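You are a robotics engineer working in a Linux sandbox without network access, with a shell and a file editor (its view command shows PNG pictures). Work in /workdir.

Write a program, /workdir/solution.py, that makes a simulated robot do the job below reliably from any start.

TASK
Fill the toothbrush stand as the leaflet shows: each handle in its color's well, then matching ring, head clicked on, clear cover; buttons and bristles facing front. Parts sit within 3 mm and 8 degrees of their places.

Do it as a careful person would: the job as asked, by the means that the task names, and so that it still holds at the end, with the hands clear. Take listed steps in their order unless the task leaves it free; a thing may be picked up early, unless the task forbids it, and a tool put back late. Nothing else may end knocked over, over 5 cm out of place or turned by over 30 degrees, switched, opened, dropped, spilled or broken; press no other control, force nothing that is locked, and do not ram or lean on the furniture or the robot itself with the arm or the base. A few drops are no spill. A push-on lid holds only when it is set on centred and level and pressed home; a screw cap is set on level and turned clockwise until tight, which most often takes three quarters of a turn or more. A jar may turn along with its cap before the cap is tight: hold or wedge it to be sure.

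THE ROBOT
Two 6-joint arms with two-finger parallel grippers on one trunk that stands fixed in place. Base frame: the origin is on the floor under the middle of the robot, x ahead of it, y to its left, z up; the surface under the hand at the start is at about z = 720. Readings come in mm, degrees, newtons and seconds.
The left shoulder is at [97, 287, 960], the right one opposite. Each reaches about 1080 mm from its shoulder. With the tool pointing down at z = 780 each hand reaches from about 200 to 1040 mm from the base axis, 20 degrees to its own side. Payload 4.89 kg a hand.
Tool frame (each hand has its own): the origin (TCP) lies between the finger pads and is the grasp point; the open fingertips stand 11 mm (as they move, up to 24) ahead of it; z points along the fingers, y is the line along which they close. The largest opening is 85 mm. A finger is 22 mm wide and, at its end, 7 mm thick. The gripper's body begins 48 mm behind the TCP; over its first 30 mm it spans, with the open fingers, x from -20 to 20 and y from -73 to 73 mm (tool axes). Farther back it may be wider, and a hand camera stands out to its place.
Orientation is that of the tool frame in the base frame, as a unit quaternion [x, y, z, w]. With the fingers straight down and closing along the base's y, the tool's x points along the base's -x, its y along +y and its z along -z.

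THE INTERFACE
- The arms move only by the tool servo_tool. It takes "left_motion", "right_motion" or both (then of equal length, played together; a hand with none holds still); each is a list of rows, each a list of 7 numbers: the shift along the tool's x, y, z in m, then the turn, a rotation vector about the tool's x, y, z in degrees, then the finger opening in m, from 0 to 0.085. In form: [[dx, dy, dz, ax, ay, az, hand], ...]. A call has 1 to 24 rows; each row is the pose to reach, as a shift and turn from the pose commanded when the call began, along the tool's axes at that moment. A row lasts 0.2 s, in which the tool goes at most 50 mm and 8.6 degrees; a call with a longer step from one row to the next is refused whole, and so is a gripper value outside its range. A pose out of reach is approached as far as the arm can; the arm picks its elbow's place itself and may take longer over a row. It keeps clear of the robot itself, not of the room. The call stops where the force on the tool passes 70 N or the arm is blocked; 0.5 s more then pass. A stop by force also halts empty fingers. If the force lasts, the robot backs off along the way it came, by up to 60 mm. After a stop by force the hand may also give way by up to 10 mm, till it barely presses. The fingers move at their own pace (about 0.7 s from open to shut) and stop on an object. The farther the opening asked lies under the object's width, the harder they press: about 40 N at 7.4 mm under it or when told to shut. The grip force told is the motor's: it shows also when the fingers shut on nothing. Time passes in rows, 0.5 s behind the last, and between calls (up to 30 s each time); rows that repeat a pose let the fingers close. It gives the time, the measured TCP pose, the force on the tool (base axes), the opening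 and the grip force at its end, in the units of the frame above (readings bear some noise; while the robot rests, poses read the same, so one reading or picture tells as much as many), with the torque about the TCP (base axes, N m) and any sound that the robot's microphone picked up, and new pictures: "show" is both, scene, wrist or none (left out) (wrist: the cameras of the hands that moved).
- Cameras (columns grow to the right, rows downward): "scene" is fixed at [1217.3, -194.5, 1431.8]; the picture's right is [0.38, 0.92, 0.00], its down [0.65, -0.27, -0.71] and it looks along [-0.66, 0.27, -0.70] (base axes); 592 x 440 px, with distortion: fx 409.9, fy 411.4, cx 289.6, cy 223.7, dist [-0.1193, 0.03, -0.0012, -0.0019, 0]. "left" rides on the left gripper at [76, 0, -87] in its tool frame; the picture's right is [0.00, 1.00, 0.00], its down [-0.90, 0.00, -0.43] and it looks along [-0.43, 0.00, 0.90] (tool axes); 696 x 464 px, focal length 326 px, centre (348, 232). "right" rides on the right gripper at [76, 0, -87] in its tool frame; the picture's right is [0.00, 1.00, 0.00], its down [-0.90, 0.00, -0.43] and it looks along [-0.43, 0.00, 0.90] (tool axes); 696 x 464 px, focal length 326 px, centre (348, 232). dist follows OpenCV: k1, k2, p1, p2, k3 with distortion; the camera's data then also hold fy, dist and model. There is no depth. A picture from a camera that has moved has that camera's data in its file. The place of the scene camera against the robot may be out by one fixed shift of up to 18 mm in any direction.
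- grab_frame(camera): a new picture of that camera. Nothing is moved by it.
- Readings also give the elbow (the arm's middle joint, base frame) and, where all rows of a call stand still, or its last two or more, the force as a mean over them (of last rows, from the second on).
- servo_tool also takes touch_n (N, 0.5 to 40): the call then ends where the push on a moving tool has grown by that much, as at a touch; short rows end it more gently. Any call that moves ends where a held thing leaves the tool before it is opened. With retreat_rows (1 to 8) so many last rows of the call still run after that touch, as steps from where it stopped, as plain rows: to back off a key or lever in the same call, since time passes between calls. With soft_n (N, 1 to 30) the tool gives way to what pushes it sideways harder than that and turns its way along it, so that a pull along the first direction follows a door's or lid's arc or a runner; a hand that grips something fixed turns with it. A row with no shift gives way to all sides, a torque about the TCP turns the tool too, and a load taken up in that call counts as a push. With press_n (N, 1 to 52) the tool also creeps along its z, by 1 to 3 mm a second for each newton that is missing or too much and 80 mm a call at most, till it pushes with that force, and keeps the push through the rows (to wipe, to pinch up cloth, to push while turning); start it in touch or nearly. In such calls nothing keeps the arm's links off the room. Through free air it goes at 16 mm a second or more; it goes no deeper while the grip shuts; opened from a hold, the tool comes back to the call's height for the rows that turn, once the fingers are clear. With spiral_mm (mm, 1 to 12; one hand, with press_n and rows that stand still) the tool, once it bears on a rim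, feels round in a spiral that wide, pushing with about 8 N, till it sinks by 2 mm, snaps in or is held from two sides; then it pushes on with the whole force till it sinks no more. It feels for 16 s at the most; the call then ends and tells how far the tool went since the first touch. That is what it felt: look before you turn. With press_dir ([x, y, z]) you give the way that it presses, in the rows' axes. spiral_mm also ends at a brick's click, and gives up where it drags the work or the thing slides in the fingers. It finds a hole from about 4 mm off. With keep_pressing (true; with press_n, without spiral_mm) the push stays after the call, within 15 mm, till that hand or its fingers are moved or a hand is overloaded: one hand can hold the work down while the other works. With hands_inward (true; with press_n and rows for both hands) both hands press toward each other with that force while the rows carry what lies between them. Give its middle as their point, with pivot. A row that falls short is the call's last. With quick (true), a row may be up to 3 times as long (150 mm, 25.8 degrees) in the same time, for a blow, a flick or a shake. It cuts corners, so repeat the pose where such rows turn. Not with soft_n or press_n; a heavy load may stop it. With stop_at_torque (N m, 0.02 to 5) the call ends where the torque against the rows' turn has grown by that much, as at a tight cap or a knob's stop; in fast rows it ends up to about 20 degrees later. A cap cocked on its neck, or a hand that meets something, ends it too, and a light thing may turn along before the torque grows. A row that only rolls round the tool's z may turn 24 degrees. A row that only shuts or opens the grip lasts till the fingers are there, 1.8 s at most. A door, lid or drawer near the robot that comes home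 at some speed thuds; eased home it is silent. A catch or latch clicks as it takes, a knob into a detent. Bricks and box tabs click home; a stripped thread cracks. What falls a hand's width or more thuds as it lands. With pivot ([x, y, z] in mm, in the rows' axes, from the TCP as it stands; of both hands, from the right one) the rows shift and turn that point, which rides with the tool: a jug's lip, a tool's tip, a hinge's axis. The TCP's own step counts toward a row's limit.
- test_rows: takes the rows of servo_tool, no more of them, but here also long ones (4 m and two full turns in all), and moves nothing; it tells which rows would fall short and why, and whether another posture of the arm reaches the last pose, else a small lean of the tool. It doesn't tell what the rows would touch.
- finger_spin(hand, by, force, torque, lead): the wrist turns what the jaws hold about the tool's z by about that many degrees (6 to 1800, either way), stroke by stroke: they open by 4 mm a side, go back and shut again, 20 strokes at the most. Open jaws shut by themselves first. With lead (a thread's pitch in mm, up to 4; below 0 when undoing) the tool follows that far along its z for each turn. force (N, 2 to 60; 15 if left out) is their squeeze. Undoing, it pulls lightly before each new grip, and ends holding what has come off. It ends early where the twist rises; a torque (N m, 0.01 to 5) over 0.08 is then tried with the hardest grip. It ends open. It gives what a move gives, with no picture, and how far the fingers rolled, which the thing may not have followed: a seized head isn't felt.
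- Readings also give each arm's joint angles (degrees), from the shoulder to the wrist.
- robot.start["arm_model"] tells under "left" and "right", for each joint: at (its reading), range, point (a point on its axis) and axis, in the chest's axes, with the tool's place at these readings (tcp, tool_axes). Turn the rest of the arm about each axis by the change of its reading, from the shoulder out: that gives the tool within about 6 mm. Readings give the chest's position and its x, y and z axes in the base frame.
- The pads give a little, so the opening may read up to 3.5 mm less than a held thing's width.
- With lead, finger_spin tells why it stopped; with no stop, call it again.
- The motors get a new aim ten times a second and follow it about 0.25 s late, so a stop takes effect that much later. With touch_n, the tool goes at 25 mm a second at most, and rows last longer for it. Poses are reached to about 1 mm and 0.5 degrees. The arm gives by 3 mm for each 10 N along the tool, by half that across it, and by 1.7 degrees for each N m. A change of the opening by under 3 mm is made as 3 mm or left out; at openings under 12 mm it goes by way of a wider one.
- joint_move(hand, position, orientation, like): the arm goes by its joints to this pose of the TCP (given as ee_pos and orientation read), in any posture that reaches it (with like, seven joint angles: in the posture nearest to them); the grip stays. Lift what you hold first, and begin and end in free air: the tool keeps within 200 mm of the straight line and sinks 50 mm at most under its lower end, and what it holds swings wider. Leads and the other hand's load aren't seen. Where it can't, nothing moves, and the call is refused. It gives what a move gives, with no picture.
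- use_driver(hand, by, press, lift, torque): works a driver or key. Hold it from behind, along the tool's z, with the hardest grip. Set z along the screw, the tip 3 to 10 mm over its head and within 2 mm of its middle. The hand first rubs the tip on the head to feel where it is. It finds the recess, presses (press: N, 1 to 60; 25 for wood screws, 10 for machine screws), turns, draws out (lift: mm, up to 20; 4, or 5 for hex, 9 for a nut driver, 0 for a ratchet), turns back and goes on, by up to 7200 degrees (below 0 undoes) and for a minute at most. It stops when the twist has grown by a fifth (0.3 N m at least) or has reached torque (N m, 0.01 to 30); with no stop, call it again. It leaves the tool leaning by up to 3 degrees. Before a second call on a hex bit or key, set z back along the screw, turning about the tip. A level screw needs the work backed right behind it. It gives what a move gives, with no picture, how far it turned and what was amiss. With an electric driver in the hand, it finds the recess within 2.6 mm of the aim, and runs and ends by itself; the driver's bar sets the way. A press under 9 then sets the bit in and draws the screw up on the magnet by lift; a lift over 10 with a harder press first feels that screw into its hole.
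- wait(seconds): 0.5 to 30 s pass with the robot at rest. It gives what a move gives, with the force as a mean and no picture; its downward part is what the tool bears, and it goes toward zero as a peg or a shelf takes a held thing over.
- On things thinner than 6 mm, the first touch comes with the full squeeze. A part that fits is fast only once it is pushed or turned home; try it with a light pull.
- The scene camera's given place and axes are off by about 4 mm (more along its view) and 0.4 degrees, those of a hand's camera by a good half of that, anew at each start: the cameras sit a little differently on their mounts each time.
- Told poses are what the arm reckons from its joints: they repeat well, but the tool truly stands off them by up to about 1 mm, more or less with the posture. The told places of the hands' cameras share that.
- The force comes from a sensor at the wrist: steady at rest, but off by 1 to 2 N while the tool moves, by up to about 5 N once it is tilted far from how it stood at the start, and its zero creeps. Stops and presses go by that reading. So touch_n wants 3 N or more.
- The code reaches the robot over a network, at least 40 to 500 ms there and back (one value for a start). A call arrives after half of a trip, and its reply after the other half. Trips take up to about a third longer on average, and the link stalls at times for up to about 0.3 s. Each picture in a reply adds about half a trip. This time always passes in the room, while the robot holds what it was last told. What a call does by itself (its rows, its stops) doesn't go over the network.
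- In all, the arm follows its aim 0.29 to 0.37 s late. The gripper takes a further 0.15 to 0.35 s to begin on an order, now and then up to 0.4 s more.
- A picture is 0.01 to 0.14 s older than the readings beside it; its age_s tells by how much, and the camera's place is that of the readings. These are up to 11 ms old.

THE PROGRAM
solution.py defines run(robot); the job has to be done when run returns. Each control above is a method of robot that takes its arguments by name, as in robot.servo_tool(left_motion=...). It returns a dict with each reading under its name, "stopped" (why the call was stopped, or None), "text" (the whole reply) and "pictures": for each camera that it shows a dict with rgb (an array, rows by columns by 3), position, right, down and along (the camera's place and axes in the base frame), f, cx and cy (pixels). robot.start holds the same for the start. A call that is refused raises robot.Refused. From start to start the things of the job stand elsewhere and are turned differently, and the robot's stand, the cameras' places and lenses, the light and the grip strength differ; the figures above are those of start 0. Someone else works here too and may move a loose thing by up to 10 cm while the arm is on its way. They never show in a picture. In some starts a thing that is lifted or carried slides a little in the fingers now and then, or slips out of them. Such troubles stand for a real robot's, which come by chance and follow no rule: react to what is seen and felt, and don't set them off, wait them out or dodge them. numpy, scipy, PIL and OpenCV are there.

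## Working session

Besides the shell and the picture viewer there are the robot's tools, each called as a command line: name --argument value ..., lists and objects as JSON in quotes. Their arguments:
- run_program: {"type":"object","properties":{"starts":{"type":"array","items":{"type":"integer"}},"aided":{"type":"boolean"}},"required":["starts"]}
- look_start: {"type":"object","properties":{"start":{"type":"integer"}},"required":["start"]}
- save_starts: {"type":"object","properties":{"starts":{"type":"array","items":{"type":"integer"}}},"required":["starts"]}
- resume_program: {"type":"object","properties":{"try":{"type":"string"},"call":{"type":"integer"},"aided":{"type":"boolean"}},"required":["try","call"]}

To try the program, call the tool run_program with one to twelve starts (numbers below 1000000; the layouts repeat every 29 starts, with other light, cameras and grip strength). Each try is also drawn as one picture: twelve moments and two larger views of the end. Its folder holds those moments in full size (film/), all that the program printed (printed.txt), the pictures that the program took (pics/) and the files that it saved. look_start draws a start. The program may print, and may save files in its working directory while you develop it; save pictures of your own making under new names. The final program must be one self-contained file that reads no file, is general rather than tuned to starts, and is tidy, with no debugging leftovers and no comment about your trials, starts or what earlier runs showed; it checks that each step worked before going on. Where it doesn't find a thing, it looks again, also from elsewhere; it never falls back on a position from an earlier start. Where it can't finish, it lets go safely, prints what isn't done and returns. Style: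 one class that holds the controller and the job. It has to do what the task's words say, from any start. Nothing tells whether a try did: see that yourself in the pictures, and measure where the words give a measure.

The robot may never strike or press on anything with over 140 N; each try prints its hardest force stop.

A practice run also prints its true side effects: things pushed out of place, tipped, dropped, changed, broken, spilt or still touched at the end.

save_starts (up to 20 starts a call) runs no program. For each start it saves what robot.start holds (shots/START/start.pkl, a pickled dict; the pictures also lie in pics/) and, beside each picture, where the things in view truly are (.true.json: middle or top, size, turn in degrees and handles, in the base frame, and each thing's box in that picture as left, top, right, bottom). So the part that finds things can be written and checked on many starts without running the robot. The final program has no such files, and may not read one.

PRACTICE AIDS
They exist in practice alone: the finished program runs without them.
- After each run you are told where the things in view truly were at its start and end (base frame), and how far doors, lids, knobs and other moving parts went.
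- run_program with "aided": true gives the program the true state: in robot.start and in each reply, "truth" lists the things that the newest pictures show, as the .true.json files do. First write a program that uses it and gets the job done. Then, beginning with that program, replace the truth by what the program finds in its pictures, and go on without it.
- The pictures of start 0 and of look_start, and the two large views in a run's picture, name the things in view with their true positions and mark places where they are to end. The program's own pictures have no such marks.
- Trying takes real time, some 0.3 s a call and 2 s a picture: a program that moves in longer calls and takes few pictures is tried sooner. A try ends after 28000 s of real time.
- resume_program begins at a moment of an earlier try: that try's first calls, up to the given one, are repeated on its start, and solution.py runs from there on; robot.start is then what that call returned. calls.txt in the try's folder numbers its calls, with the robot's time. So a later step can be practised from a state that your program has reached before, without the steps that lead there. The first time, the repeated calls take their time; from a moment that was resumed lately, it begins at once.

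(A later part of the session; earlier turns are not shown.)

```bash
cd /workdir && wc -l src/*.py && cat src/00_head.py src/10_geom.py
```

```text
   88 src/00_head.py
  240 src/10_geom.py
  214 src/20_views.py
  155 src/30_parts.py
  173 src/35_fit.py
   74 src/40_grips.py
  635 src/50_class.py
 1579 total
"""Fills the toothbrush stand: handles, name rings, brush heads and clear covers.

Lengths are in mm and angles in degrees. Every part is a body of revolution, given by the
middle of its foot, its axis (from foot to top) and, where it has one, its front.
"""
from itertools import product
from types import SimpleNamespace as Record

import cv2
import numpy as np
from scipy import ndimage
from scipy.spatial.transform import Rotation

UP = np.array([0.0, 0.0, 1.0])

# The robot: link lengths, and the least and greatest value of each joint that is used.
UPPER_ARM, FOREARM, WRIST_OFFSET, WRIST_LINK, TOOL_LENGTH = 425.0, 392.2, 133.7, 100.0, 242.0
INWARD = {"right": 1.0, "left": -1.0}
JOINT_LOW = np.array([-110.0, -60.0, 14.0, -60.0, 18.0, -168.0])
JOINT_HIGH = np.array([110.0, 105.0, 156.0, 88.0, 162.0, 168.0])
CAMERA_PLACE = np.array([76.0, 0.0, -87.0])
MOUNTING_SLACK = (3, 3, 3, 0.3, 0.3, 0.3)

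# The stand and its board. Heights count from the stand's top, places from its middle.
ROUGH_TABLE = 720.0
MAT, TABLE, WELL_FLOOR = -34.0, -46.0, -28.0
COLOURS = ("pink", "blue", "yellow", "green")
WELL_X = dict(zip(COLOURS, (-93.0, -31.0, 31.0, 93.0)))
BAND_RADIUS = 22.3
BOARD_MIDDLE, BOARD_HALF = np.array([0.0, -65.0]), np.array([320.0, 135.0])
CUPS = [(x, 5.0) for x in (-275.0, -200.0, 200.0, 275.0)]
PEGS = [(x, -80.0) for x in (-240.0, -170.0, 170.0, 240.0)]
PINS = [(x, -100.0) for x in (-90.0, -30.0, 30.0, 90.0)]
LEAFLET_WIDTH, LEAFLET_LENGTH, LEAFLET_LEAN = 420.0, 305.0, 30.0

# The parts as stacks of cylinders: from and to which height, and the radius.
SHAPES = {"handle": [(0, 115, 13.5), (115, 123, 5.5), (123, 141, 2.0)],
          "ring": [(0, 8, 10.25)],
          "head": [(0, 26, 6.85), (26, 50, 4.5), (50, 72, 7.5)],
          "cover": [(0, 86, 13.25)]}
# The length and radius of what shows each part's look, and the step of the search for it.
BODIES = {"handle": (115.0, 13.5), "ring": (8.0, 10.25), "head": (72.0, 5.5), "cover": (86.0, 13.25)}
VOXEL, LEAST_MATCH, FAIR = 6.0, 0.2, 0.3

# The outlines: convex pieces as circles (height, radius, shift toward the front), and a head's
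# paddle and bristles as ovals (back, front, half width, lower end, upper end).
PROFILES = {"handle": [[(0, 13.5, 0), (115, 13.5, 0)]],
            "ring": [[(0, 10.25, 0), (6.3, 10.25, 0), (8, 9.3, 0)]],
            "head": [[(0, 6.7, 0), (13, 6.85, 0), (25.5, 5.0, 0)], [(25.5, 5.0, 0), (49, 3.0, -3.3)]],
            "cover": [[(1, 13.25, 0), (82, 13.25, 0), (85, 12.4, 0)]]}
BRUSH = [(-6.7, -2.7, 5.6, 46.5, 72.0), (-2.7, 7.7, 4.5, 50.0, 69.5)]
PANEL_EDGE, MEAN_BORE = 31.0, 5.96

# The colours' directions in the plane of log(red/green) and log(yellow/blue).
HUES = {"pink": -5.0, "blue": -127.0, "yellow": 88.0, "green": 174.0}
PLAIN_TONES = ((90, 90, 90), (255, 255, 255))

# Pictures of the whole table: where the camera is, what it looks at and which way it faces.
SURVEY = [((-380, -20, 420), (-230, -20), 0), ((-190, -360, 420), (-170, -150), 90),
          ((190, -360, 420), (170, -150), 90), ((360, -60, 420), (230, -20), 180),
          ((170, 200, 420), (170, 60), -90), ((0, -30, 420), (0, 20), 0),
          ((-190, 230, 420), (-170, 60), -90)]
TRAVEL_GAP = 22.0

# How each kind of part is handled, in the order of the leaflet.
#   seat: height of its foot over the well's floor      entry: height over the seat where it meets its place
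#   snags: heights over the seat at which it may get stuck
#   drop: height over the seat from which it may slide home by itself
#   width, squeeze: its width and the opening asked     lift: height of the way to and from it
#   spots, depths, shifts: where along it the pads grip, how far they reach past it and sit aside
#   askew: for a part with a front, the cost of pads turned 0, 15 ... 90 degrees from its sides
#   eye: height looked at    sights: angles from the front and from the vertical of its close pictures
NAMED, FRONTED = ("handle", "ring"), ("handle", "head")
KINDS = {
    "handle": Record(seat=0.0, entry=28.0, snags=(), drop=2.5, width=27.0, squeeze=15.0, lift=75.0,
                     spots=(101, 85), depths=(14, 7, 3), shifts=(0,), askew=(0, 3, 6, 9, 150, 150, 150),
                     eye=80.0, sights=((-35, 48), (35, 48))),
    "ring": Record(seat=115.0, entry=26.0, snags=(7,), drop=10.0, width=20.5, squeeze=15.0, lift=55.0,
                   spots=(4,), depths=(2.5, 0), shifts=(0, -7.5, 7.5), askew=None,
                   eye=4.0, sights=((-45, 22), (45, 52))),
    "head": Record(seat=123.0, entry=18.0, snags=(6, 12), drop=15.0, width=13.7, squeeze=0.0, lift=85.0,
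                   spots=(12, 16), depths=(6, 2), shifts=(0, -6, 6), askew=(0, 3, 10, 60, 60, 45, 35),
                   eye=50.0, sights=((-40, 22), (40, 35))),
    "cover": Record(seat=115.0, entry=80.0, snags=(8,), drop=2.5, width=26.5, squeeze=23.5, lift=60.0,
                    spots=(66, 50, 35, 20), depths=(15, 7, 3), shifts=(0,), askew=None,
                    eye=43.0, sights=((-45, 40), (45, 40)))}
WRONG_TURN_COST, REST_COST, MISHAP_COST, CHANGE_OF_HAND_COST = 300.0, 90.0, 40.0, 30.0
CLOSE_ENOUGH, TRUE_ENOUGH = 2.5, 4.5

# ---------------------------------------------------------------- geometry

def unit(v):
    v = np.asarray(v, float)
    return v / np.maximum(np.linalg.norm(v, axis=-1, keepdims=True), 1e-9)


def dot(a, b):
    return np.sum(a * b, axis=-1)


def level(heading):
    """The horizontal unit vector with this heading."""
    a = np.radians(heading)
    return np.stack([np.cos(a), np.sin(a), np.zeros_like(a)], -1)


def heading_of(v):
    return np.degrees(np.arctan2(v[..., 1], v[..., 0]))


def wrap(angle):
    return (angle + 180.0) % 360.0 - 180.0


def angle_between(a, b):
    return np.degrees(np.arccos(np.clip(dot(unit(a), unit(b)), -1, 1)))


def turn(vector):
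    """The rotation matrix of a rotation vector."""
    return Rotation.from_rotvec(vector, degrees=True).as_matrix()


def turn_between(start, end):
    """The rotation vector from one orientation to another, in the axes of the first."""
    return Rotation.from_matrix(start.T @ end).as_rotvec(degrees=True)


def frame_of(axis, front=None):
    """Axes whose z is this axis and whose x lies toward front."""
    if front is None:
        front = np.array([1.0, 0.0, 0.0]) if abs(axis[2]) > 0.7 else UP
    side = unit(np.cross(axis, front))
    return np.stack([np.cross(side, axis), side, axis], -1)


def pointing(heading, tilt=0.0):
    """The tool pointing down, leant toward a heading, with its camera on the trailing side."""
    ahead, t = level(heading), np.radians(tilt)
    return frame_of(np.sin(t) * ahead - np.cos(t) * UP, -np.cos(t) * ahead - np.sin(t) * UP)


def carried(part, position, axes):
    """The part, given in a frame with this position and these axes, as seen from outside it."""
    return Record(kind=part.kind, colour=part.colour, foot=position + axes @ part.foot,
                  axes=axes @ part.axes)


def tilt_of(part):
    return angle_between(part.axes[:, 2], UP)


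def rod(start, axis, length, radius):
    return Record(middle=start + axis * length / 2, axes=frame_of(axis),
                  half=np.array([radius, radius, length / 2]), round=True)


def box(middle, axes, half):
    return Record(middle=np.asarray(middle, float), axes=axes, half=np.asarray(half, float),
                  round=False)


def distance_to(solid, points):
    local = np.abs((points - solid.middle) @ solid.axes)
    if solid.round:
        local = np.stack([np.hypot(local[..., 0], local[..., 1]), local[..., 2]], -1)
    over = local - solid.half[-local.shape[-1]:]
    return np.linalg.norm(np.maximum(over, 0), axis=-1) + np.minimum(over.max(-1), 0)


def least_gap(centres, radii, solids, enough):
    """For each set of balls, how far it stays from the solids, up to what is enough."""
    gaps = np.full(len(centres), float(enough))
    low = (centres - radii[:, None]).min(1) - enough
    high = (centres + radii[:, None]).max(1) + enough
    for solid in solids:
        extent = np.abs(solid.axes) @ solid.half
        near = ((low < solid.middle + extent) & (high > solid.middle - extent)).all(1)
        if near.any():
            gaps[near] = np.minimum(gaps[near], (distance_to(solid, centres[near]) - radii).min(1))
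    return gaps


# ---------------------------------------------------------------- the robot's shape

def arm_chain(base, inward, joints):
    """Elbow, the three wrist points and the tool's pose for rows of joint values.

    The values: the arm's heading, shoulder, elbow, the wrist's rise, its swing and its roll.
    """
    _, shoulder, bend, rise, swing, roll = np.radians(joints).T[..., None]
    ahead, left = level(joints[:, 0]), level(joints[:, 0] + 90)
    elbow = base + UPPER_ARM * (np.sin(shoulder) * ahead + np.cos(shoulder) * UP)
    first = elbow + FOREARM * (np.sin(shoulder + bend) * ahead + np.cos(shoulder + bend) * UP)
    second = first + inward * WRIST_OFFSET * left
    link = np.cos(rise) * ahead + np.sin(rise) * UP
    third = second + WRIST_LINK * link
    z = np.cos(swing) * left + np.sin(swing) * np.cross(left, link)
    x = -np.cos(roll) * link + np.sin(roll) * np.cross(z, link)
    return Record(elbow=elbow, first=first, second=second, third=third, left=left, link=link,
                  position=third + TOOL_LENGTH * z, axes=np.stack([x, np.cross(z, x), z], -1))


def arm_joints(base, inward, positions, axes):
    """Joint values for rows of tool poses; they are out of range where a pose is out of reach."""
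    x, z = axes[..., 0], axes[..., 2]
    third = positions - TOOL_LENGTH * z - base
    with np.errstate(invalid="ignore"):
        out = np.hypot(third[:, 0], third[:, 1])
        heading = heading_of(third) - inward * np.degrees(np.arcsin(WRIST_OFFSET / out))
        ahead, left = level(heading), level(heading + 90)
        link = unit(np.cross(z, left))
        first = third - WRIST_LINK * link
        far, high = dot(first, ahead), first[:, 2]
        bend = np.arccos(np.minimum((far ** 2 + high ** 2 - UPPER_ARM ** 2 - FOREARM ** 2)
                                    / (2 * UPPER_ARM * FOREARM), 1))
    shoulder = np.arctan2(far, high) - np.arctan2(FOREARM * np.sin(bend),
                                                  UPPER_ARM + FOREARM * np.cos(bend))
    rise = np.arctan2(link[:, 2], dot(link, ahead))
    swing = np.arccos(np.clip(dot(z, left), -1, 1))
    roll = np.arctan2(dot(x, np.cross(z, link)), -dot(x, link))
    return np.column_stack([heading, np.degrees([shoulder, bend, rise, swing, roll]).T])


def joints_for(hand, position, axes):
    return arm_joints(hand.base, hand.inward, position[None], axes[None])[0]


def fingertip(opening):
    """How far the fingertips stand ahead of the TCP."""
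    return np.sqrt(57.1 ** 2 - (opening / 2 - 4.9) ** 2) - 32.0


def hand_balls(opening, held=None):
    """The hand and what it holds as balls in the tool frame: x, y, z, radius, safety margin."""
    tip, pad = fingertip(opening), opening / 2
    swing = np.radians(41.2) - np.arcsin((pad - 4.9) / 57.1)
    knuckle = (30.6 + 31.5 * np.cos(swing) + 3.8 * np.sin(swing),
               -83.5 + 31.5 * np.sin(swing) - 3.8 * np.cos(swing))
    links = [((pad + 1, tip - 1), (pad + 6, tip - 1), 2, (-10, -3.5, 3.5, 10), 1, 0.5),
             ((pad + 3.5, tip - 3.5), (pad + 3.5, tip - 34), 6, (-7.5, 0, 7.5), 3.5, 0.5),
             ((pad + 7, tip - 9), (pad + 7, tip - 36), 4, (-3, 3), 4.5, 0.5),
             ((pad + 9, tip - 44), (pad + 16, tip - 49), 2, (-7, 7), 7, 1.5),
             ((pad + 24.5, tip - 50), knuckle, 6, (-10.5, 0, 10.5), 6.5, 1.5),
             ((pad + 7.8, tip - 52), (12.7, -77), 3, (-13, 13), 6, 1.5),
             ((8, -65), (28, -80), 3, (0,), 14, 1.5),
             ((45, -80), (45, -80), 1, (0,), 13, 3),
             ((24, -112), (24, -112), 1, (-12, 12), 13, 4)]
    balls = [(x, side * y, z, radius, margin)
             for start, end, count, across, radius, margin in links
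             for y, z in np.linspace(start, end, count) for x in across for side in (-1, 1)]
    balls += [(0, 0, z, 41, 4) for z in (-135, -170, -205)]
    balls += [(82, 0, -104, 23, 4), (50, 0, -116, 12, 4), (24, 0, -112, 14, 4),
              (-42, 0, -100, 25, 4)]
    for low, high, radius in SHAPES[held.kind] if held else ():
        balls += [(*held.foot + along * held.axes[:, 2], radius, 1)
                  for along in np.linspace(low + min(radius, 4), high - 4, int(high - low) // 9 + 1)]
    return np.array(balls, float)


def arm_balls(chain, inward):
    """Centres and radii (with their margin) of balls along the forearm and the wrist."""
    z, inner = chain.axes[..., 2], inward * chain.left
    centres = [chain.elbow + t * (chain.first - chain.elbow) for t in np.linspace(0, 0.85, 7)]
    centres += [chain.first + s * inner for s in (-25, 25, 75)]
    centres += [chain.second + s * chain.link for s in (-25, 15, 55)]
    centres += [chain.third + s * z for s in (-25, 10)]
    return np.stack(centres, 1), np.array([75, 66, 60, 58, 58, 58, 58] + [57] * 8, float)


def arm_solids(hand, position, axes):
    """A whole arm with its tool at this pose, generously, as solids."""
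    chain = arm_chain(hand.base, hand.inward, joints_for(hand, position, axes)[None])
    spine = np.vstack([hand.base, chain.elbow, chain.first, chain.second, chain.third, chain.position])
    return [rod(a - 60 * unit(b - a), unit(b - a), np.linalg.norm(b - a) + 120, radius)
            for a, b, radius in zip(spine, spine[1:], (210, 85, 70, 70, 110))]


def in_range(joints, slack=0.0):
    return ((joints > JOINT_LOW - slack) & (joints < JOINT_HIGH + slack)).all(-1)


def clearance(hand, joints, balls, solids, enough):
    """For rows of joint values, the gap that hand and arm keep; minus infinity out of range."""
    gaps = np.full(len(joints), -np.inf)
    usable = in_range(joints)
    if usable.any():
        chain = arm_chain(hand.base, hand.inward, joints[usable])
        centres = chain.position[:, None] + balls[:, :3] @ chain.axes.transpose(0, 2, 1)
        arm, thickness = arm_balls(chain, hand.inward)
        camera = chain.position + chain.axes @ (82, 0, -104)
        own = np.linalg.norm(arm[:, :10] - camera[:, None], axis=-1) - thickness[:10] - 30
        gaps[usable] = np.minimum.reduce([
            least_gap(centres, balls[:, 3] + balls[:, 4], solids, enough),
            least_gap(arm, thickness, solids, enough), np.where(own.min(1) > 0, enough, -1)])
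    return gaps


def joint_path(hand, corners):
    """Joint values along straight legs, so close that the tool goes half a row between them."""
    path = [corners[0][None]]
    for start, end in zip(corners, corners[1:]):
        chain = arm_chain(hand.base, hand.inward, np.linspace(start, end, 13))
        shift = np.linalg.norm(np.diff(chain.position, axis=0), axis=1).max()
        spin = max(np.linalg.norm(turn_between(a, b)) for a, b in zip(chain.axes, chain.axes[1:]))
        count = int(12 * max(shift / 18, spin / 3.5)) + 1
        path.append(np.linspace(start, end, count + 1)[1:])
    return np.vstack(path)


# ---------------------------------------------------------------- the things' shapes

def solids_of(*parts):
    return [rod(part.foot + low * part.axes[:, 2], part.axes[:, 2], high - low, radius)
            for part in parts for low, high, radius in SHAPES[part.kind]]


def board_solids(stand):
    """The table, the board, the stand, and the board's cups, pegs and pins."""
    def place(x, y, z):
        return stand.origin + stand.axes @ (x, y, z)

    return ([box(place(0, 0, TABLE - 50), stand.axes, (900, 900, 50)),
             box(place(*BOARD_MIDDLE, MAT - 20), stand.axes, (*BOARD_HALF, 20)),
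             box(place(0, 0, -30), stand.axes, (134, 34, 30))]
            + [rod(place(x, y, MAT - 10), UP, 26, 19.5) for x, y in CUPS]
            + [rod(place(x, y, MAT), UP, 12, 10.5) for x, y in PEGS]
            + [rod(place(x, y, MAT), UP, 18, 2) for x, y in PINS])
```

```bash
cd /workdir && cat src/50_class.py | sed -n 1,420p
```

```text
# ---------------------------------------------------------------- the controller and the job

class StandFiller:
    """Finds the stand and the parts with the cameras and puts the parts together."""

    def __init__(self, robot):
        self.robot = robot
        self.state = dict(robot.start)
        self.hands = [
            Record(name=name, inward=INWARD[name], opening=85.0, error=np.zeros(6),
                   base=np.add(self.state["chest position"], model["point"][0]),
                   tones=PLAIN_TONES, stand=None, mishaps=[])
            for name, model in self.state["arm_model"].items()]
        self.hand = self.hands[0]
        self.held = None
        self.stand = None
        self.leaflet = None
        self.loose = []
        self.stacks = {colour: [] for colour in COLOURS}
        self.snapped = False
        self.clicked = set()
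        self.surveys = 0

    # ------------------------------------------------------------ moving

    def reading(self, name, hand=None):
        return np.array(self.state[f"{(hand or self.hand).name}_{name}"], float)

    def pose(self, hand=None):
        return (self.reading("ee_pos", hand),
                Rotation.from_quat(self.reading("orientation", hand)).as_matrix())

    def joints(self, hand):
        return joints_for(hand, *self.pose(hand))

    def partner(self, hand):
        return self.hands[hand is self.hands[0]]

    def play(self, rows, **options):
        """Plays rows of shifts and turns; False if they were refused or stopped."""
        rows = [[*np.divide(row[:3], 1000), *row[3:], self.hand.opening / 1000] for row in rows]
        try:
            reply = self.robot.servo_tool(**{f"{self.hand.name}_motion": np.array(rows).tolist()}, **options)
        except self.robot.Refused:
            return False
        self.state.update(reply)
        self.snapped |= "snap" in str(reply.get("heard"))
        return not reply["stopped"]

    def follow(self, poses, step=45.0, **options):
        """Takes the tool through these poses in straight legs; False if it was stopped on the way."""
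        way = [self.pose()]
        for position, axes in poses:
            here, frame = way[-1]
            spin = turn_between(frame, axes)
            count = int(max(np.linalg.norm(position - here) / step, np.linalg.norm(spin) / 7.5)) + 1
            way += [(here + share * (position - here), frame @ turn(share * spin))
                    for share in np.arange(1, count + 1) / count]
        way = way[1:] + way[-1:]
        while way:
            here, frame = self.pose()
            rows = []
            for position, axes in way[:24]:
                spin = turn_between(frame, axes)
                if rows and np.linalg.norm(spin) > 120:
                    break
                rows.append([*(position - here) @ frame, *spin])
            del way[:len(rows)]
            if not self.play(rows, **options):
                return False
        return True

    def move(self, position, axes=None, step=25.0, **options):
        return self.follow([(position, self.pose()[1] if axes is None else axes)], step, **options)

    def rise(self, height, **options):
        return self.move(self.pose()[0] + height * UP, **options)

    def settle(self, position, axes, within=0.35):
        """Moves to a pose in free air and corrects what the arm misses it by."""
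        for _ in range(4):
            here, frame = self.pose()
            if (np.linalg.norm(here - position) < within
                    and np.linalg.norm(turn_between(frame, axes)) < 0.8 * within):
                break
            if not self.move(position, axes):
                return False
        return np.linalg.norm(self.pose()[0] - position) < 2 + within

    def set_fingers(self, opening):
        """Opens or shuts the fingers and tells their width."""
        self.hand.opening = float(opening)
        self.play([[0.0] * 6] * 2)
        return float(self.reading("grip_width"))

    # ------------------------------------------------------------ keeping clear

    def furniture(self):
        """The robot's trunk, the table and the board."""
        solids = [box((10, 0, 750), np.eye(3), (140, 565, 50))]
        solids += [rod(hand.base - 160 * UP, UP, 230, 80) for hand in self.hands]
        return solids + (board_solids(self.stand) if self.stand else [])

    def parts(self, but=None):
        """The parts that are known and not in the hand."""
        return [part for part in sum(self.stacks.values(), self.loose) if part is not but]

    def fixtures(self):
        return board_solids(self.stand) + ([self.leaflet] if self.leaflet else [])

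    def things(self, but=None):
        """The board with what stands on and round it, as solids."""
        return self.fixtures() + solids_of(*self.parts(but))

    def obstacles(self):
        """All that the working hand has to keep clear of, the other arm included."""
        other = self.partner(self.hand)
        solids = arm_solids(other, *self.pose(other)) + self.furniture() + solids_of(*self.parts())
        if self.leaflet:
            return solids + [self.leaflet]
        if self.stand:
            return solids + [box(self.on_stand(0, 370, 0), self.stand.axes, (900, 220, 225)),
                             box(self.on_stand(0, 0, 0), self.stand.axes, (900, 900, 110))]
        return solids + [box((700, 0, ROUGH_TABLE), np.eye(3), (900, 1500, 275))]

    def route(self, goal):
        """Joint values that lead to the goal clear of everything, lifting the arm as needed."""
        start, goal = np.clip([self.joints(self.hand), goal], JOINT_LOW + 0.1, JOINT_HIGH - 0.1)
        balls, solids = hand_balls(self.hand.opening, self.held), self.obstacles()
        raising = np.array([0.0, -1, 0, 0, 0, 0])
        best, least = None, 0.0
        for first, last in sorted(product((0, 4, 9, 15, 24, 36), repeat=2), key=sum):
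            path = joint_path(self.hand, [start, start + first * raising, goal + last * raising, goal])
            gaps, steps = clearance(self.hand, path, balls, solids, TRAVEL_GAP), np.arange(len(path))
            gaps[steps <= first] += max(1 - gaps[0], 0)
            wanted = np.minimum(gaps[0] + 1.5 * steps, gaps[-1] + 1.5 * steps[::-1])
            spare = (gaps / np.clip(wanted, 0.1, TRAVEL_GAP))[1:].min()
            if spare > least:
                best, least = path, spare
            if spare > 0.95:
                break
        return best

    def travel(self, position, axes, within=1.5):
        """Takes the tool to a pose by a clear way; False if there is none."""
        hand = self.hand
        goal = joints_for(hand, position, axes)
        path = self.route(goal) if in_range(goal, 5) else None
        if path is None:
            return False
        chain = arm_chain(hand.base, hand.inward, np.vstack([path[2::2], goal]))
        return self.follow(zip(chain.position, chain.axes)) and self.settle(position, axes, within)

    def parking(self, hand):
        """The pose in which a hand waits, lifted and swung aside from the stand."""
        toward = heading_of(self.stand.origin - hand.base) if self.stand else hand.inward * 35
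        heading = np.clip(toward - hand.inward * 65, -70, 70)
        return hand.base + 480 * level(heading) + 200 * UP, pointing(heading)

    def park(self):
        return self.travel(*self.parking(self.hand), 8)

    def work_with(self, hand):
        if hand is not self.hand:
            self.park()
            self.hand, self.stand = hand, hand.stand or self.stand

    # ------------------------------------------------------------ looking

    def on_stand(self, x, y, z):
        return self.stand.origin + self.stand.axes @ (x, y, z)

    def look(self):
        """A new picture of the working hand's camera, with the fingers masked out."""
        hand = self.hand
        view = view_of(self.robot.grab_frame(camera=hand.name)["pictures"][hand.name], hand.tones)
        remount(view, hand.error)
        view.tool = self.pose()
        hide_hand(view, self.reading("grip_width"))
        return view

    def look_from(self, eye, target, heading=None, subject=None):
        """A picture of the target from as near to the eye point as the arm gets, or None."""
        hand, wanted = self.hand, unit(eye - target)
        sides = [wanted] + [unit(level(around) * np.tan(np.radians(lean)) + UP)
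                            for lean in range(5, 70, 10) for around in range(0, 360, 15)]
        side, scale, roll = np.array(list(product(range(len(sides)), (1, 1.25, 1.6), range(0, 360, 20)))).T
        rays = target + np.array(sides)[:, None] * np.arange(30, 200, 12.0)[:, None]
        screens = solids_of(*self.beside(subject)) if subject else []
        screened = least_gap(rays, np.zeros(rays.shape[1]), screens, 18)[side.astype(int)] < 18
        sides = np.array(sides)[side.astype(int)]
        axes = frame_of(-sides, -level(roll)) @ turn((0, 14, 0))
        positions = target + sides * np.linalg.norm(eye - target) * scale[:, None] - axes @ CAMERA_PLACE
        joints = arm_joints(hand.base, hand.inward, positions, axes)
        costs = angle_between(sides, wanted) + 50 * (scale - 1) + 45 * screened + (
            0.04 * abs(joints - self.joints(hand)).sum(1) if heading is None else 0.2 * abs(wrap(roll - heading)))
        usable = np.flatnonzero(in_range(joints) & (axes[:, 2, 2] < -0.6))
        balls, solids = hand_balls(hand.opening, self.held), self.obstacles()
        for batch in np.array_split(usable[np.argsort(costs[usable])], len(usable) // 100 + 1)[:20]:
            for index in batch[clearance(hand, joints[batch], balls, solids, 15) >= 15][:1]:
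                if self.travel(positions[index], axes[index], 8):
                    return self.look()
        return None

    def find_stand(self):
        """Finds the stand roughly: in the first pictures, else in new ones from elsewhere."""
        views = [view_of(picture) for picture in self.state["pictures"].values()]
        stand = spot_stand(views, 0.13)
        for self.hand in self.hands:
            self.move(self.pose()[0] * (1, 1, 0) + (ROUGH_TABLE + 380) * UP)
        for swing, hand in product((0, 35, -35), self.hands):
            if stand is None:
                self.work_with(hand)
                heading = hand.inward * (15 + swing)
                target = hand.base + 650 * level(heading) - 200 * UP
                view = self.look_from(target - 200 * level(heading) + 480 * UP, target, heading)
                stand = view and spot_stand([view], 0.09)
        self.stand = stand
        return stand is not None

    def over_stand(self, height):
        """Joint values that point the tool at the stand from this far, as upright as may be; or None."""
        hand = self.hand
        axes = np.array([pointing(heading_of(self.stand.origin - hand.base), tilt) for tilt in range(0, 50, 5)])
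        joints = arm_joints(hand.base, hand.inward, self.stand.origin - height * axes[..., 2], axes)
        return next(iter(joints[in_range(joints) & (joints[:, 2] > 25)]), None)

    def feel_stand(self):
        """The height of the stand's top where the fingertips touch it, or None."""
        joints = self.over_stand(150)
        chain = arm_chain(self.hand.base, self.hand.inward, joints[None])
        start, axes = chain.position[0], chain.axes[0]
        self.set_fingers(14)
        if not self.travel(start, axes):
            return None
        corners = np.array(list(product((-11, 11), (-14, 14), [fingertip(14)]))) @ axes.T
        touching = self.stand.origin - corners[np.argmin(corners[:, 2])] * UP - corners.mean(0) * (1, 1, 0)
        felt = self.move(touching + 15 * UP, touch_n=8) and not self.move(touching - 8 * UP, step=2, touch_n=4)
        position, axes = self.pose()
        self.move(start)
        self.set_fingers(85)
        return position[2] + corners[:, 2].min() if felt else None

    def calibrate(self):
        """Fits the working hand's camera, and the stand as that hand has it, to pictures between
        which only the wrist rolls, and to a touch."""
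        hand, views = self.hand, []
        for height, rolls in ((270, (-120, 0, 120)), (150, (120, 0, -120))):
            joints = self.over_stand(height)
            for roll in rolls if joints is not None else ():
                chain = arm_chain(hand.base, hand.inward, np.r_[joints[:5], roll][None])
                if self.travel(chain.position[0], chain.axes[0], 8):
                    views.append(self.look())
        stand = spot_stand(views, 0.06)
        if not stand or len(views) < 4:
            return
        hand.tones = tones_of(views, stand)
        for view in views:
            balance(view, hand.tones)
        stand = fit_stand(views, stand, (20, 20, 20, 10), MOUNTING_SLACK)
        if stand:
            self.stand = stand
            height = self.feel_stand()
            if height:
                stand.origin[2] = height
                stand = fit_stand(views, stand, (5, 5, 0, 2), MOUNTING_SLACK) or stand
            self.stand, hand.stand, hand.error = stand, stand, stand.error

    def track_stand(self, views):
        """If the stand has been shifted, shifts what is known of it and of the parts in it."""
        old, slack = self.hand.stand, (10, 10, 0, 3)
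        new = fit_stand(views, old, slack)
        if not new:
            new = spot_stand(views, 0.06)
            new = new and fit_stand(views, Record(origin=np.r_[new.origin[:2], old.origin[2]], axes=new.axes), slack)
        if new and max(np.linalg.norm(new.origin - old.origin), 2 * angle_between(new.axes[0], old.axes[0])) > 2.5:
            axes = new.axes @ old.axes.T
            shift = new.origin - axes @ old.origin
            for stand in [hand.stand for hand in self.hands if hand.stand]:
                stand.origin, stand.axes = shift + axes @ stand.origin, axes @ stand.axes
            for stack in self.stacks.values():
                stack[:] = [carried(part, shift, axes) for part in stack]

    def survey(self):
        """Looks at the whole table, from other sides each time, and finds the parts not yet seated."""
        swing = (0, 70, -70, 180)[self.surveys % 4]
        self.surveys += 1
        self.set_fingers(85)
        views = []
        for eye, aim, heading in SURVEY:
            target = self.on_stand(*aim, MAT)
            views.append(self.look_from(target + turn(swing * UP) @ (self.on_stand(*eye) - target), target,
                                        heading_of(self.stand.axes[:, 0]) + heading + swing))
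        views = [view for view in views if view]
        if views:
            self.track_stand(views)
            self.leaflet = find_leaflet(views, self.stand) or self.leaflet
            wanted = [(kind, colour if kind in NAMED else None)
                      for kind in ("handle", "cover", "head", "ring") for colour in COLOURS
                      if all(part.kind != kind for part in self.stacks[colour])]
            self.loose = []
            self.loose = find_parts(views, self.stand, wanted, self.parts(), self.fixtures())

    def close_views(self, part):
        """Two near pictures of a part."""
        kind = KINDS[part.kind]
        target = part.foot + kind.eye * part.axes[:, 2]
        facing = self.hand.base - target
        if 10 < tilt_of(part) < 170:
            facing = part.axes[:, 2] * np.copysign(1, part.axes[2, 2])
        elif part.kind in FRONTED:
            facing = part.axes[:, 0] if part.kind == "handle" else -self.stand.axes[:, 1]
        distance = 165 + BODIES[part.kind][0] / 3
        views = [self.look_from(target + distance * unit(
            level(heading_of(facing) + around) * np.tan(np.radians(lean)) + UP), target, subject=part)
            for around, lean in kind.sights]
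        return [view for view in views if view]

    def well_at(self, part):
        """The colour of the well in or over which the part is, or None."""
        return next((colour for colour, x in WELL_X.items()
                     if np.linalg.norm((self.on_stand(x, 0, 0) - part.foot)[:2]) < 10), None)

    def beside(self, part):
        """The known parts other than this one and those that it sits on."""
        well = self.well_at(part)
        return [other for other in self.parts(but=part) if not well or self.well_at(other) != well]

    def measure(self, part):
        """Goes near a part and notes its exact pose; False if it isn't about there."""
        seated, views = bool(self.well_at(part)), []
        for _ in range(2):
            views += self.close_views(part)
            if not views:
                return False
            guesses = [raised(part, height) for height in (0, *KINDS[part.kind].snags * seated)]
            if not seated:
                spots = part.foot + part.axes[:, 2] * BODIES[part.kind][0] / 2 + [
                    (x, y, 0) for x, y in product(range(-21, 22, 7), repeat=2)]
                guesses += [body if body.axes[:, 2] @ part.axes[:, 2] > -0.5 else end_for_end(body)
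                            for body in bodies_near(views, self.stand, part.kind, part.colour, spots,
                                                    self.things(but=part))]
            found, share = best_fit(views, guesses, seated, self.beside(part), board_solids(self.stand))
            if share < FAIR:
                return False
            well_seen = part.kind != "handle" or angle_between(found.axes[:, 0], part.axes[:, 0]) < 35
            part.foot, part.axes = found.foot, found.axes
            if well_seen:
                break
        return True

    # ------------------------------------------------------------ taking and setting down

    def seat_for(self, kind, well):
        """Where a part of this kind belongs: in the well, or on the handle that stands in it."""
        stack, seat = self.stacks[well], KINDS[kind].seat
        foot = self.on_stand(WELL_X[well], 0, WELL_FLOOR + seat)
        if stack:
            foot[:2] = (stack[0].foot + seat * stack[0].axes[:, 2])[:2]
        return Record(kind=kind, colour=well if kind in NAMED else None, well=well, foot=foot,
                      axes=self.stand.axes @ turn(-90 * UP), entry=KINDS[kind].entry, drop=KINDS[kind].drop)

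    def rests_for(self, part):
        """Free places on the mat where the part can be stood or laid, to be taken with another grip."""
        length, radius, things = SHAPES[part.kind][-1][1], SHAPES[part.kind][0][2], self.things(but=part)[2:]
        places = grid_of(self.stand, np.arange(-270, 271, 15.0), np.arange(-150, -69, 10.0), MAT).reshape(-1, 3)
        merit = (least_gap(places[:, None] + 10 * UP, np.zeros(1), things, 55)
                 - 0.04 * np.linalg.norm(places - (part.foot + self.stand.origin) / 2, axis=1))
        lying = turn((90 - tilt_of(part)) * level(heading_of(part.axes[:, 2]) + 90)) @ part.axes
        rests = []
        for _ in range(4):
            place = places[np.argmax(merit)]
            merit[np.linalg.norm(places - place, axis=1) < 90] = -np.inf
            poses = [(place + radius * UP - axes[:, 2] * length / 2, axes)
                     for axes in turn(np.arange(0, 360, 45)[:, None] * UP) @ lying]
            for foot, axes in [(place, np.eye(3))] + poses:
                spine = foot + np.linspace(0, length, 15)[:, None] * axes[:, 2]
                if (least_gap(spine[None], np.full(15, radius), things, 5)[0] >= 5
                        and np.ptp(support_under(self.stand, spine)) == 0):
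                    rests.append(Record(kind=part.kind, colour=part.colour, well=None, foot=foot, axes=axes,
                                        entry=12.0, drop=3.5))
        return rests

    def plan(self, part, goal, worst=2 * WRONG_TURN_COST, placed=None):
        """The best grip of either hand that brings the part, as it is or as it will be placed, to
        the goal; None if none is cheaper than worst."""
        fixed, loose, best = self.furniture(), [self.leaflet] if self.leaflet else [], None
        for other in self.parts(but=part):
            (fixed if goal.well and self.well_at(other) == goal.well else loose).extend(solids_of(other))
        for hand in sorted(self.hands, key=lambda hand: hand is not self.hand):
            extra = CHANGE_OF_HAND_COST * (hand is not self.hand)
            waiting = arm_solids(self.partner(hand), *self.parking(self.partner(hand)))
            plan = hand.stand and best_plan(hand, placed or part, goal, fixed + waiting, loose, worst - extra)
            if plan:
                plan.cost += extra
                best, worst = plan, plan.cost
        return best

    def plan_for(self, part, seat):
        """The grip that brings the part to its seat, or else to a rest from which it gets there."""
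        best = self.plan(part, seat)
        worst = 3 * WRONG_TURN_COST if best is None else best.cost - REST_COST
        for rest in self.rests_for(part):
            if worst < 2 * REST_COST and best:
                break
            first = self.plan(part, rest, worst - 50)
            second = first and self.plan(part, seat, worst - first.cost, first.goal)
            if second:
                best, worst = first, first.cost + second.cost
        return best

    def holds(self, kind):
        kind = KINDS[kind]
        return (kind.width + kind.squeeze) / 2 < self.reading("grip_width") < kind.width + 3

    def hold_as(self, part):
        position, axes = self.pose()
        self.held = carried(part, -position @ axes, axes.T)
```

```bash
cd /workdir && cat src/50_class.py | sed -n 420,640p; cat src/40_grips.py
```

```text
        self.held = carried(part, -position @ axes, axes.T)

    def take(self, part, plan):
        """Grips the part and lifts it; False if it isn't where it was or isn't gripped."""
        kind = KINDS[part.kind]
        self.set_fingers(spread_for(part.kind))
        if not self.travel(part.foot + part.axes @ plan.position + kind.lift * UP, part.axes @ plan.axes):
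            return False
        seen, share = fit_part([self.look()], part, (0.5, 0.05, 0.02, 0.1), self.beside(part),
                               board_solids(self.stand))
        if share < FAIR and not self.well_at(part) or np.linalg.norm(seen.foot - part.foot) > 3:
            return False
        position, axes = seen.foot + seen.axes @ plan.position, seen.axes @ plan.axes
        clear = self.move(position + 5 * UP, axes, touch_n=7) and self.settle(position + 5 * UP, axes)
        if clear and not self.move(position, axes, touch_n=5):
            self.rise(1.5)
        if clear:
            self.set_fingers(kind.squeeze)
        if not (clear and self.holds(part.kind)):
            self.set_fingers(spread_for(part.kind))
            self.rise(kind.lift)
            return False
        self.hold_as(seen)
        self.held.foot[1] = 0.0
        self.held.axes = frame_of(unit(self.held.axes[:, 2] * (1, 0, 1)), self.held.axes[:, 0])
        self.loose = [other for other in self.loose if other is not part]
        self.rise(20, step=10)
        self.rise(max(kind.lift, bool(self.well_at(part)) * (kind.entry + 25)) - 20)
        return True

    def tool_for(self, goal):
        """The tool's pose that has the held part at the goal."""
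        axes = goal.axes @ self.held.axes.T
        return goal.foot - axes @ self.held.foot, axes

    def push(self):
        return self.reading("contact_force")[2]

    def aim(self, goal):
        """From one picture over the goal: how the part sits in the fingers, and where its seat is."""
        view, held = self.look(), carried(self.held, *self.pose())
        if held.kind in ("handle", "cover"):
            held, share = fit_part([view], held, (0.4, 0.6, 0.3, 0.1), [], [])
            if share > FAIR:
                self.hold_as(held)
        stack = self.stacks.get(goal.well)
        if stack:
            handle, share = fit_part([view], stack[0], (0.5, 0.05, 0.02, 0.1), self.parts(but=stack[0]) + [held],
                                     board_solids(self.stand))
            if share > FAIR:
                stack[0] = handle
                goal.foot = self.seat_for(goal.kind, goal.well).foot
        elif goal.well:
            stand = fit_stand([view], self.stand, (1, 1, 0, 0.1))
            if stand:
                goal.foot = stand.origin + stand.axes @ (WELL_X[goal.well], 0, WELL_FLOOR)

    def height_at(self, goal):
        """How high over the goal the held part is."""
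        return self.pose()[0][2] - self.tool_for(goal)[0][2]

    def lower(self, goal, bottom):
        """Lowers the held part till it touches; on a rim it feels round for the way in."""
        position, axes = self.tool_for(goal)
        over = position + (goal.entry + 6) * UP
        if not (self.move(over, axes, touch_n=7) and self.settle(over, axes)):
            return
        self.move(position + bottom * UP, axes, step=5, touch_n=9 if goal.kind == "handle" else 5)
        if goal.well and goal.drop < self.height_at(goal) < goal.entry + 4:
            self.play([[0.0] * 6] * 2, press_n=8, spiral_mm=6, press_dir=(-UP @ axes).tolist())
            self.ease()

    def nudge(self, height):
        self.play([[*(height * UP) @ self.pose()[1], 0, 0, 0]] * 2)

    def ease(self):
        for _ in range(8):
            if self.push() > 5:
                self.nudge(self.push() / 3)

    def click(self, goal):
        """Presses the held head down its shaft till it snaps."""
        for _ in range(16):
            if self.snapped or self.push() > 55 or self.height_at(goal) < -8:
                break
            self.nudge(-3 if self.push() < 40 else -1.5)
        self.ease()
        if self.snapped:
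            self.clicked.add(goal.well)

    def put(self, goal, true=True):
        """Carries the held part to the goal and leaves it there; False if it doesn't get there.

        A head is pressed home only if it is turned true; else it is left loose on its shaft.
        """
        position, axes = self.tool_for(goal)
        if not self.travel(position + (goal.entry + 25) * UP, axes):
            return False
        on_shaft, self.snapped = goal.kind == "head" and goal.well, False
        for _ in range(3):
            if not self.holds(goal.kind):
                break
            self.aim(goal)
            self.lower(goal, goal.drop - 2 if on_shaft and not true else -4)
            if self.height_at(goal) < goal.drop and self.holds(goal.kind):
                if on_shaft and true:
                    self.click(goal)
                self.let_go(goal, goal.entry + 25)
                return True
            self.rise(goal.entry + 25 - self.height_at(goal))
        return False

    def let_go(self, place, lift):
        """Opens the fingers and lifts them clear; the part is then a loose one at this place."""
        self.set_fingers(KINDS[place.kind].width + 7)
        self.held = None
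        self.loose.append(raised(place, 0))
        self.rise(max(lift, KINDS[place.kind].lift))

    def set_aside(self):
        """Stands the held part on a free place, or else leaves it on what lies under it."""
        spins = turn(np.arange(0, 360, 15.0)[:, None] * UP)
        positions, axes = spins @ (-self.held.foot @ self.held.axes), spins @ self.held.axes.T
        for rest in self.rests_for(carried(self.held, *self.pose())):
            costs = way_costs(self.hand, rest, positions, axes, setting_steps(rest), self.furniture(),
                              self.things()[2:])
            rest.axes = rest.axes @ spins[np.argmin(costs)]
            if np.isfinite(costs.min()) and self.holds(rest.kind) and self.put(rest):
                return True
        if not self.holds(self.held.kind):
            return False
        self.rise(self.on_stand(0, 0, TABLE)[2] - self.pose()[0][2], touch_n=4)
        self.let_go(carried(self.held, *self.pose()), 100)
        return True

    def carry(self, part, plan):
        """Takes the part to the plan's goal, or aside if it won't go there. Gives the part as it
        is left, or None if it has slipped from the fingers."""
        if not self.take(part, plan):
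            self.hand.mishaps.append((part.foot + part.axes @ plan.position, part.axes @ plan.axes))
            return part
        if self.put(plan.goal, plan.true):
            return self.loose[-1]
        self.hand.mishaps.append(self.tool_for(plan.goal))
        if self.set_aside():
            return self.loose[-1]
        self.held = None
        return None

    # ------------------------------------------------------------ the job

    def sits_right(self, part, seat):
        """Whether a measured part is on its seat, upright, and facing front if it has a front."""
        off = part.foot - seat.foot
        turned_by = angle_between(part.axes[:, 0], seat.axes[:, 0]) * (part.kind in FRONTED)
        return (np.linalg.norm(off[:2]) < CLOSE_ENOUGH and abs(off[2]) < CLOSE_ENOUGH + 1
                and max(tilt_of(part), turned_by) < TRUE_ENOUGH)

    def choose(self, seat, shunned):
        """The nearest loose part for a seat, other than at the shunned places; or None."""
        fitting = [part for part in self.loose if (part.kind, part.colour) == (seat.kind, seat.colour)
                   and all(np.linalg.norm(part.foot - place) > 20 for place in shunned)]
        return min(fitting, key=lambda part: np.linalg.norm((part.foot - seat.foot)[:2]), default=None)

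    def fill(self, kind, well):
        """Gets a part of this kind onto its seat at this well, and sees that it sits right."""
        part, shunned, searches = None, [], 0
        for _ in range(14):
            seat = self.seat_for(kind, well)
            part = part or self.choose(seat, shunned)
            if part is None or not self.measure(part):
                part, searches = None, searches + 1
                if searches > 4:
                    break
                self.survey()
            elif self.sits_right(part, seat) or kind == "head" and well in self.clicked:
                self.loose = [other for other in self.loose if other is not part]
                self.stacks[well].append(part)
                break
            else:
                plan = self.plan_for(part, seat)
                if plan is None:
                    shunned.append(part.foot)
                    part = None
                elif plan.hand is not self.hand:
                    self.work_with(plan.hand)
                else:
                    part = self.carry(part, plan)
                    if part is None:
                        self.survey()

    def run(self):
        if self.find_stand():
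            self.hand = min(self.hands, key=lambda hand: np.linalg.norm(self.on_stand(0, -100, 0) - hand.base))
            for hand in 2 * [self.partner(self.hand), self.hand]:
                if not hand.stand:
                    self.work_with(hand)
                    self.calibrate()
        ready = [hand for hand in self.hands if hand.stand]
        if not ready:
            print("Nothing is done: the stand was not found.")
            return
        self.work_with(self.hand if self.hand.stand else ready[0])
        self.survey()
        for (count, kind), well in product(enumerate(KINDS), 2 * COLOURS):
            if len(self.stacks[well]) == count:
                self.fill(kind, well)
        self.park()
        for well, stack in self.stacks.items():
            for count, kind in enumerate(KINDS):
                if count >= len(stack) or not self.sits_right(stack[count], self.seat_for(kind, well)):
                    print(f"Not done: the {kind} at the {well} well.")


def run(robot):
    StandFiller(robot).run()


# ---------------------------------------------------------------- choosing a grip

def spread_for(kind):
    """The opening with which the fingers go round a part."""
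    return KINDS[kind].width + 15


def setting_steps(goal):
    """The heights and openings that the hand goes through when it sets a part at this goal."""
    kind, top = KINDS[goal.kind], goal.entry + 25
    low = 0.7 * goal.drop * (goal.kind == "ring")
    return [(low, kind.width, False), (top, kind.width, False)] + [
        (low + height, kind.width + 7, True) for height in (0, 0.25 * top, 0.6 * top, max(top, kind.lift))]


def way_costs(hand, part, positions, axes, steps, fixed, loose):
    """What speaks against each grip, given in the part's frame, on the upright way to the part.

    steps are heights over the grip, each with the opening there and whether the part is clear
    of the fingers. A grip that is out of reach or meets something costs infinitely much, and one
    like a grip that has gone wrong before costs more.
    """
    positions, axes = part.foot + positions @ part.axes.T, part.axes @ axes
    lean = angle_between(axes[..., 2], -UP)
    costs, room = np.where(lean < 63, 0.3 * lean + 0.006 * lean ** 2, np.inf), np.full(len(axes), 12.0)
    for position, orientation in hand.mishaps:
        costs += MISHAP_COST * ((np.linalg.norm(positions - position, axis=1) < 25)
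                                & (np.sum(axes * orientation, axis=(1, 2)) > 2.8))
    for height, opening, apart in steps:
        alive = np.flatnonzero(np.isfinite(costs))
        if len(alive) == 0:
            break
        joints = arm_joints(hand.base, hand.inward, positions[alive] + height * UP, axes[alive])
        balls = hand_balls(opening)
        room[alive] = np.minimum(room[alive], clearance(hand, joints, balls, loose, 12))
        gaps = clearance(hand, joints, balls, fixed + (solids_of(part) if apart else []), 0)
        costs[alive] += np.where((gaps < 0) | (room[alive] < 0), np.inf, 0.005 * abs(joints[:, 5]))
    return costs + 0.3 * (12 - np.maximum(room, 0)) ** 2


def best_plan(hand, part, goal, fixed, loose, worst):
    """The cheapest way for the hand to take the part and set it at the goal; None if none is
    cheaper than worst. The goal is turned about its axis if it is free to, or has to be."""
    kind, best = KINDS[part.kind], None
    slanted = [each.axes[2] for each in (part, goal) if abs(each.axes[2, 2]) < 0.98]
    headings = np.arange(0, 360, 15.0) + (heading_of(slanted[0]) if slanted else 0.0)
    turn_costs = np.zeros((len(headings), len(headings)))
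    if part.kind in FRONTED:
        askew = np.interp(90 - abs(abs(wrap(headings)) - 90), np.arange(0, 91, 15), kind.askew)
        turn_costs += (askew + 12 * (abs(wrap(headings)) < 90))[:, None]
        turn_costs += WRONG_TURN_COST * bool(goal.well or tilt_of(goal) > 45) * (1 - np.eye(len(headings)))
    spread, tip = spread_for(part.kind), fingertip(kind.width)
    taking = [(0, kind.width, False)] + [(kind.lift * share, spread, True) for share in (1, 0, 0.2, 0.5)]
    for (a, spot), (b, depth), shift in product(enumerate(kind.spots), enumerate(kind.depths), kind.shifts):
        for tilt in sorted(np.arange(-180, 180, 7.5), key=lambda t: abs(abs(t) - tilt_of(goal))):
            base = 10 * a + 12 * b + 1.5 * abs(shift)
            least = [abs(abs(tilt) - tilt_of(each)) for each in (part, goal)]
            if max(least) > 62 or base + sum(0.3 * t + 0.006 * t * t for t in least) > worst:
                continue
            axes = pointing(headings, tilt)
            positions = spot * UP + axes @ (shift, 0, depth - tip)
            takes = way_costs(hand, part, positions, axes, taking, fixed, loose)
            if takes.min() + base > worst:
                continue
            sets = way_costs(hand, goal, positions, axes, setting_steps(goal), fixed, loose)
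            costs = base + takes[:, None] + sets + turn_costs
            i, j = np.unravel_index(np.argmin(costs), costs.shape)
            if costs[i, j] < worst:
                worst = costs[i, j]
                best = Record(hand=hand, goal=turned(goal, headings[j] - headings[i]), cost=worst,
                              position=positions[i], axes=axes[i], true=i == j)
    return best
```

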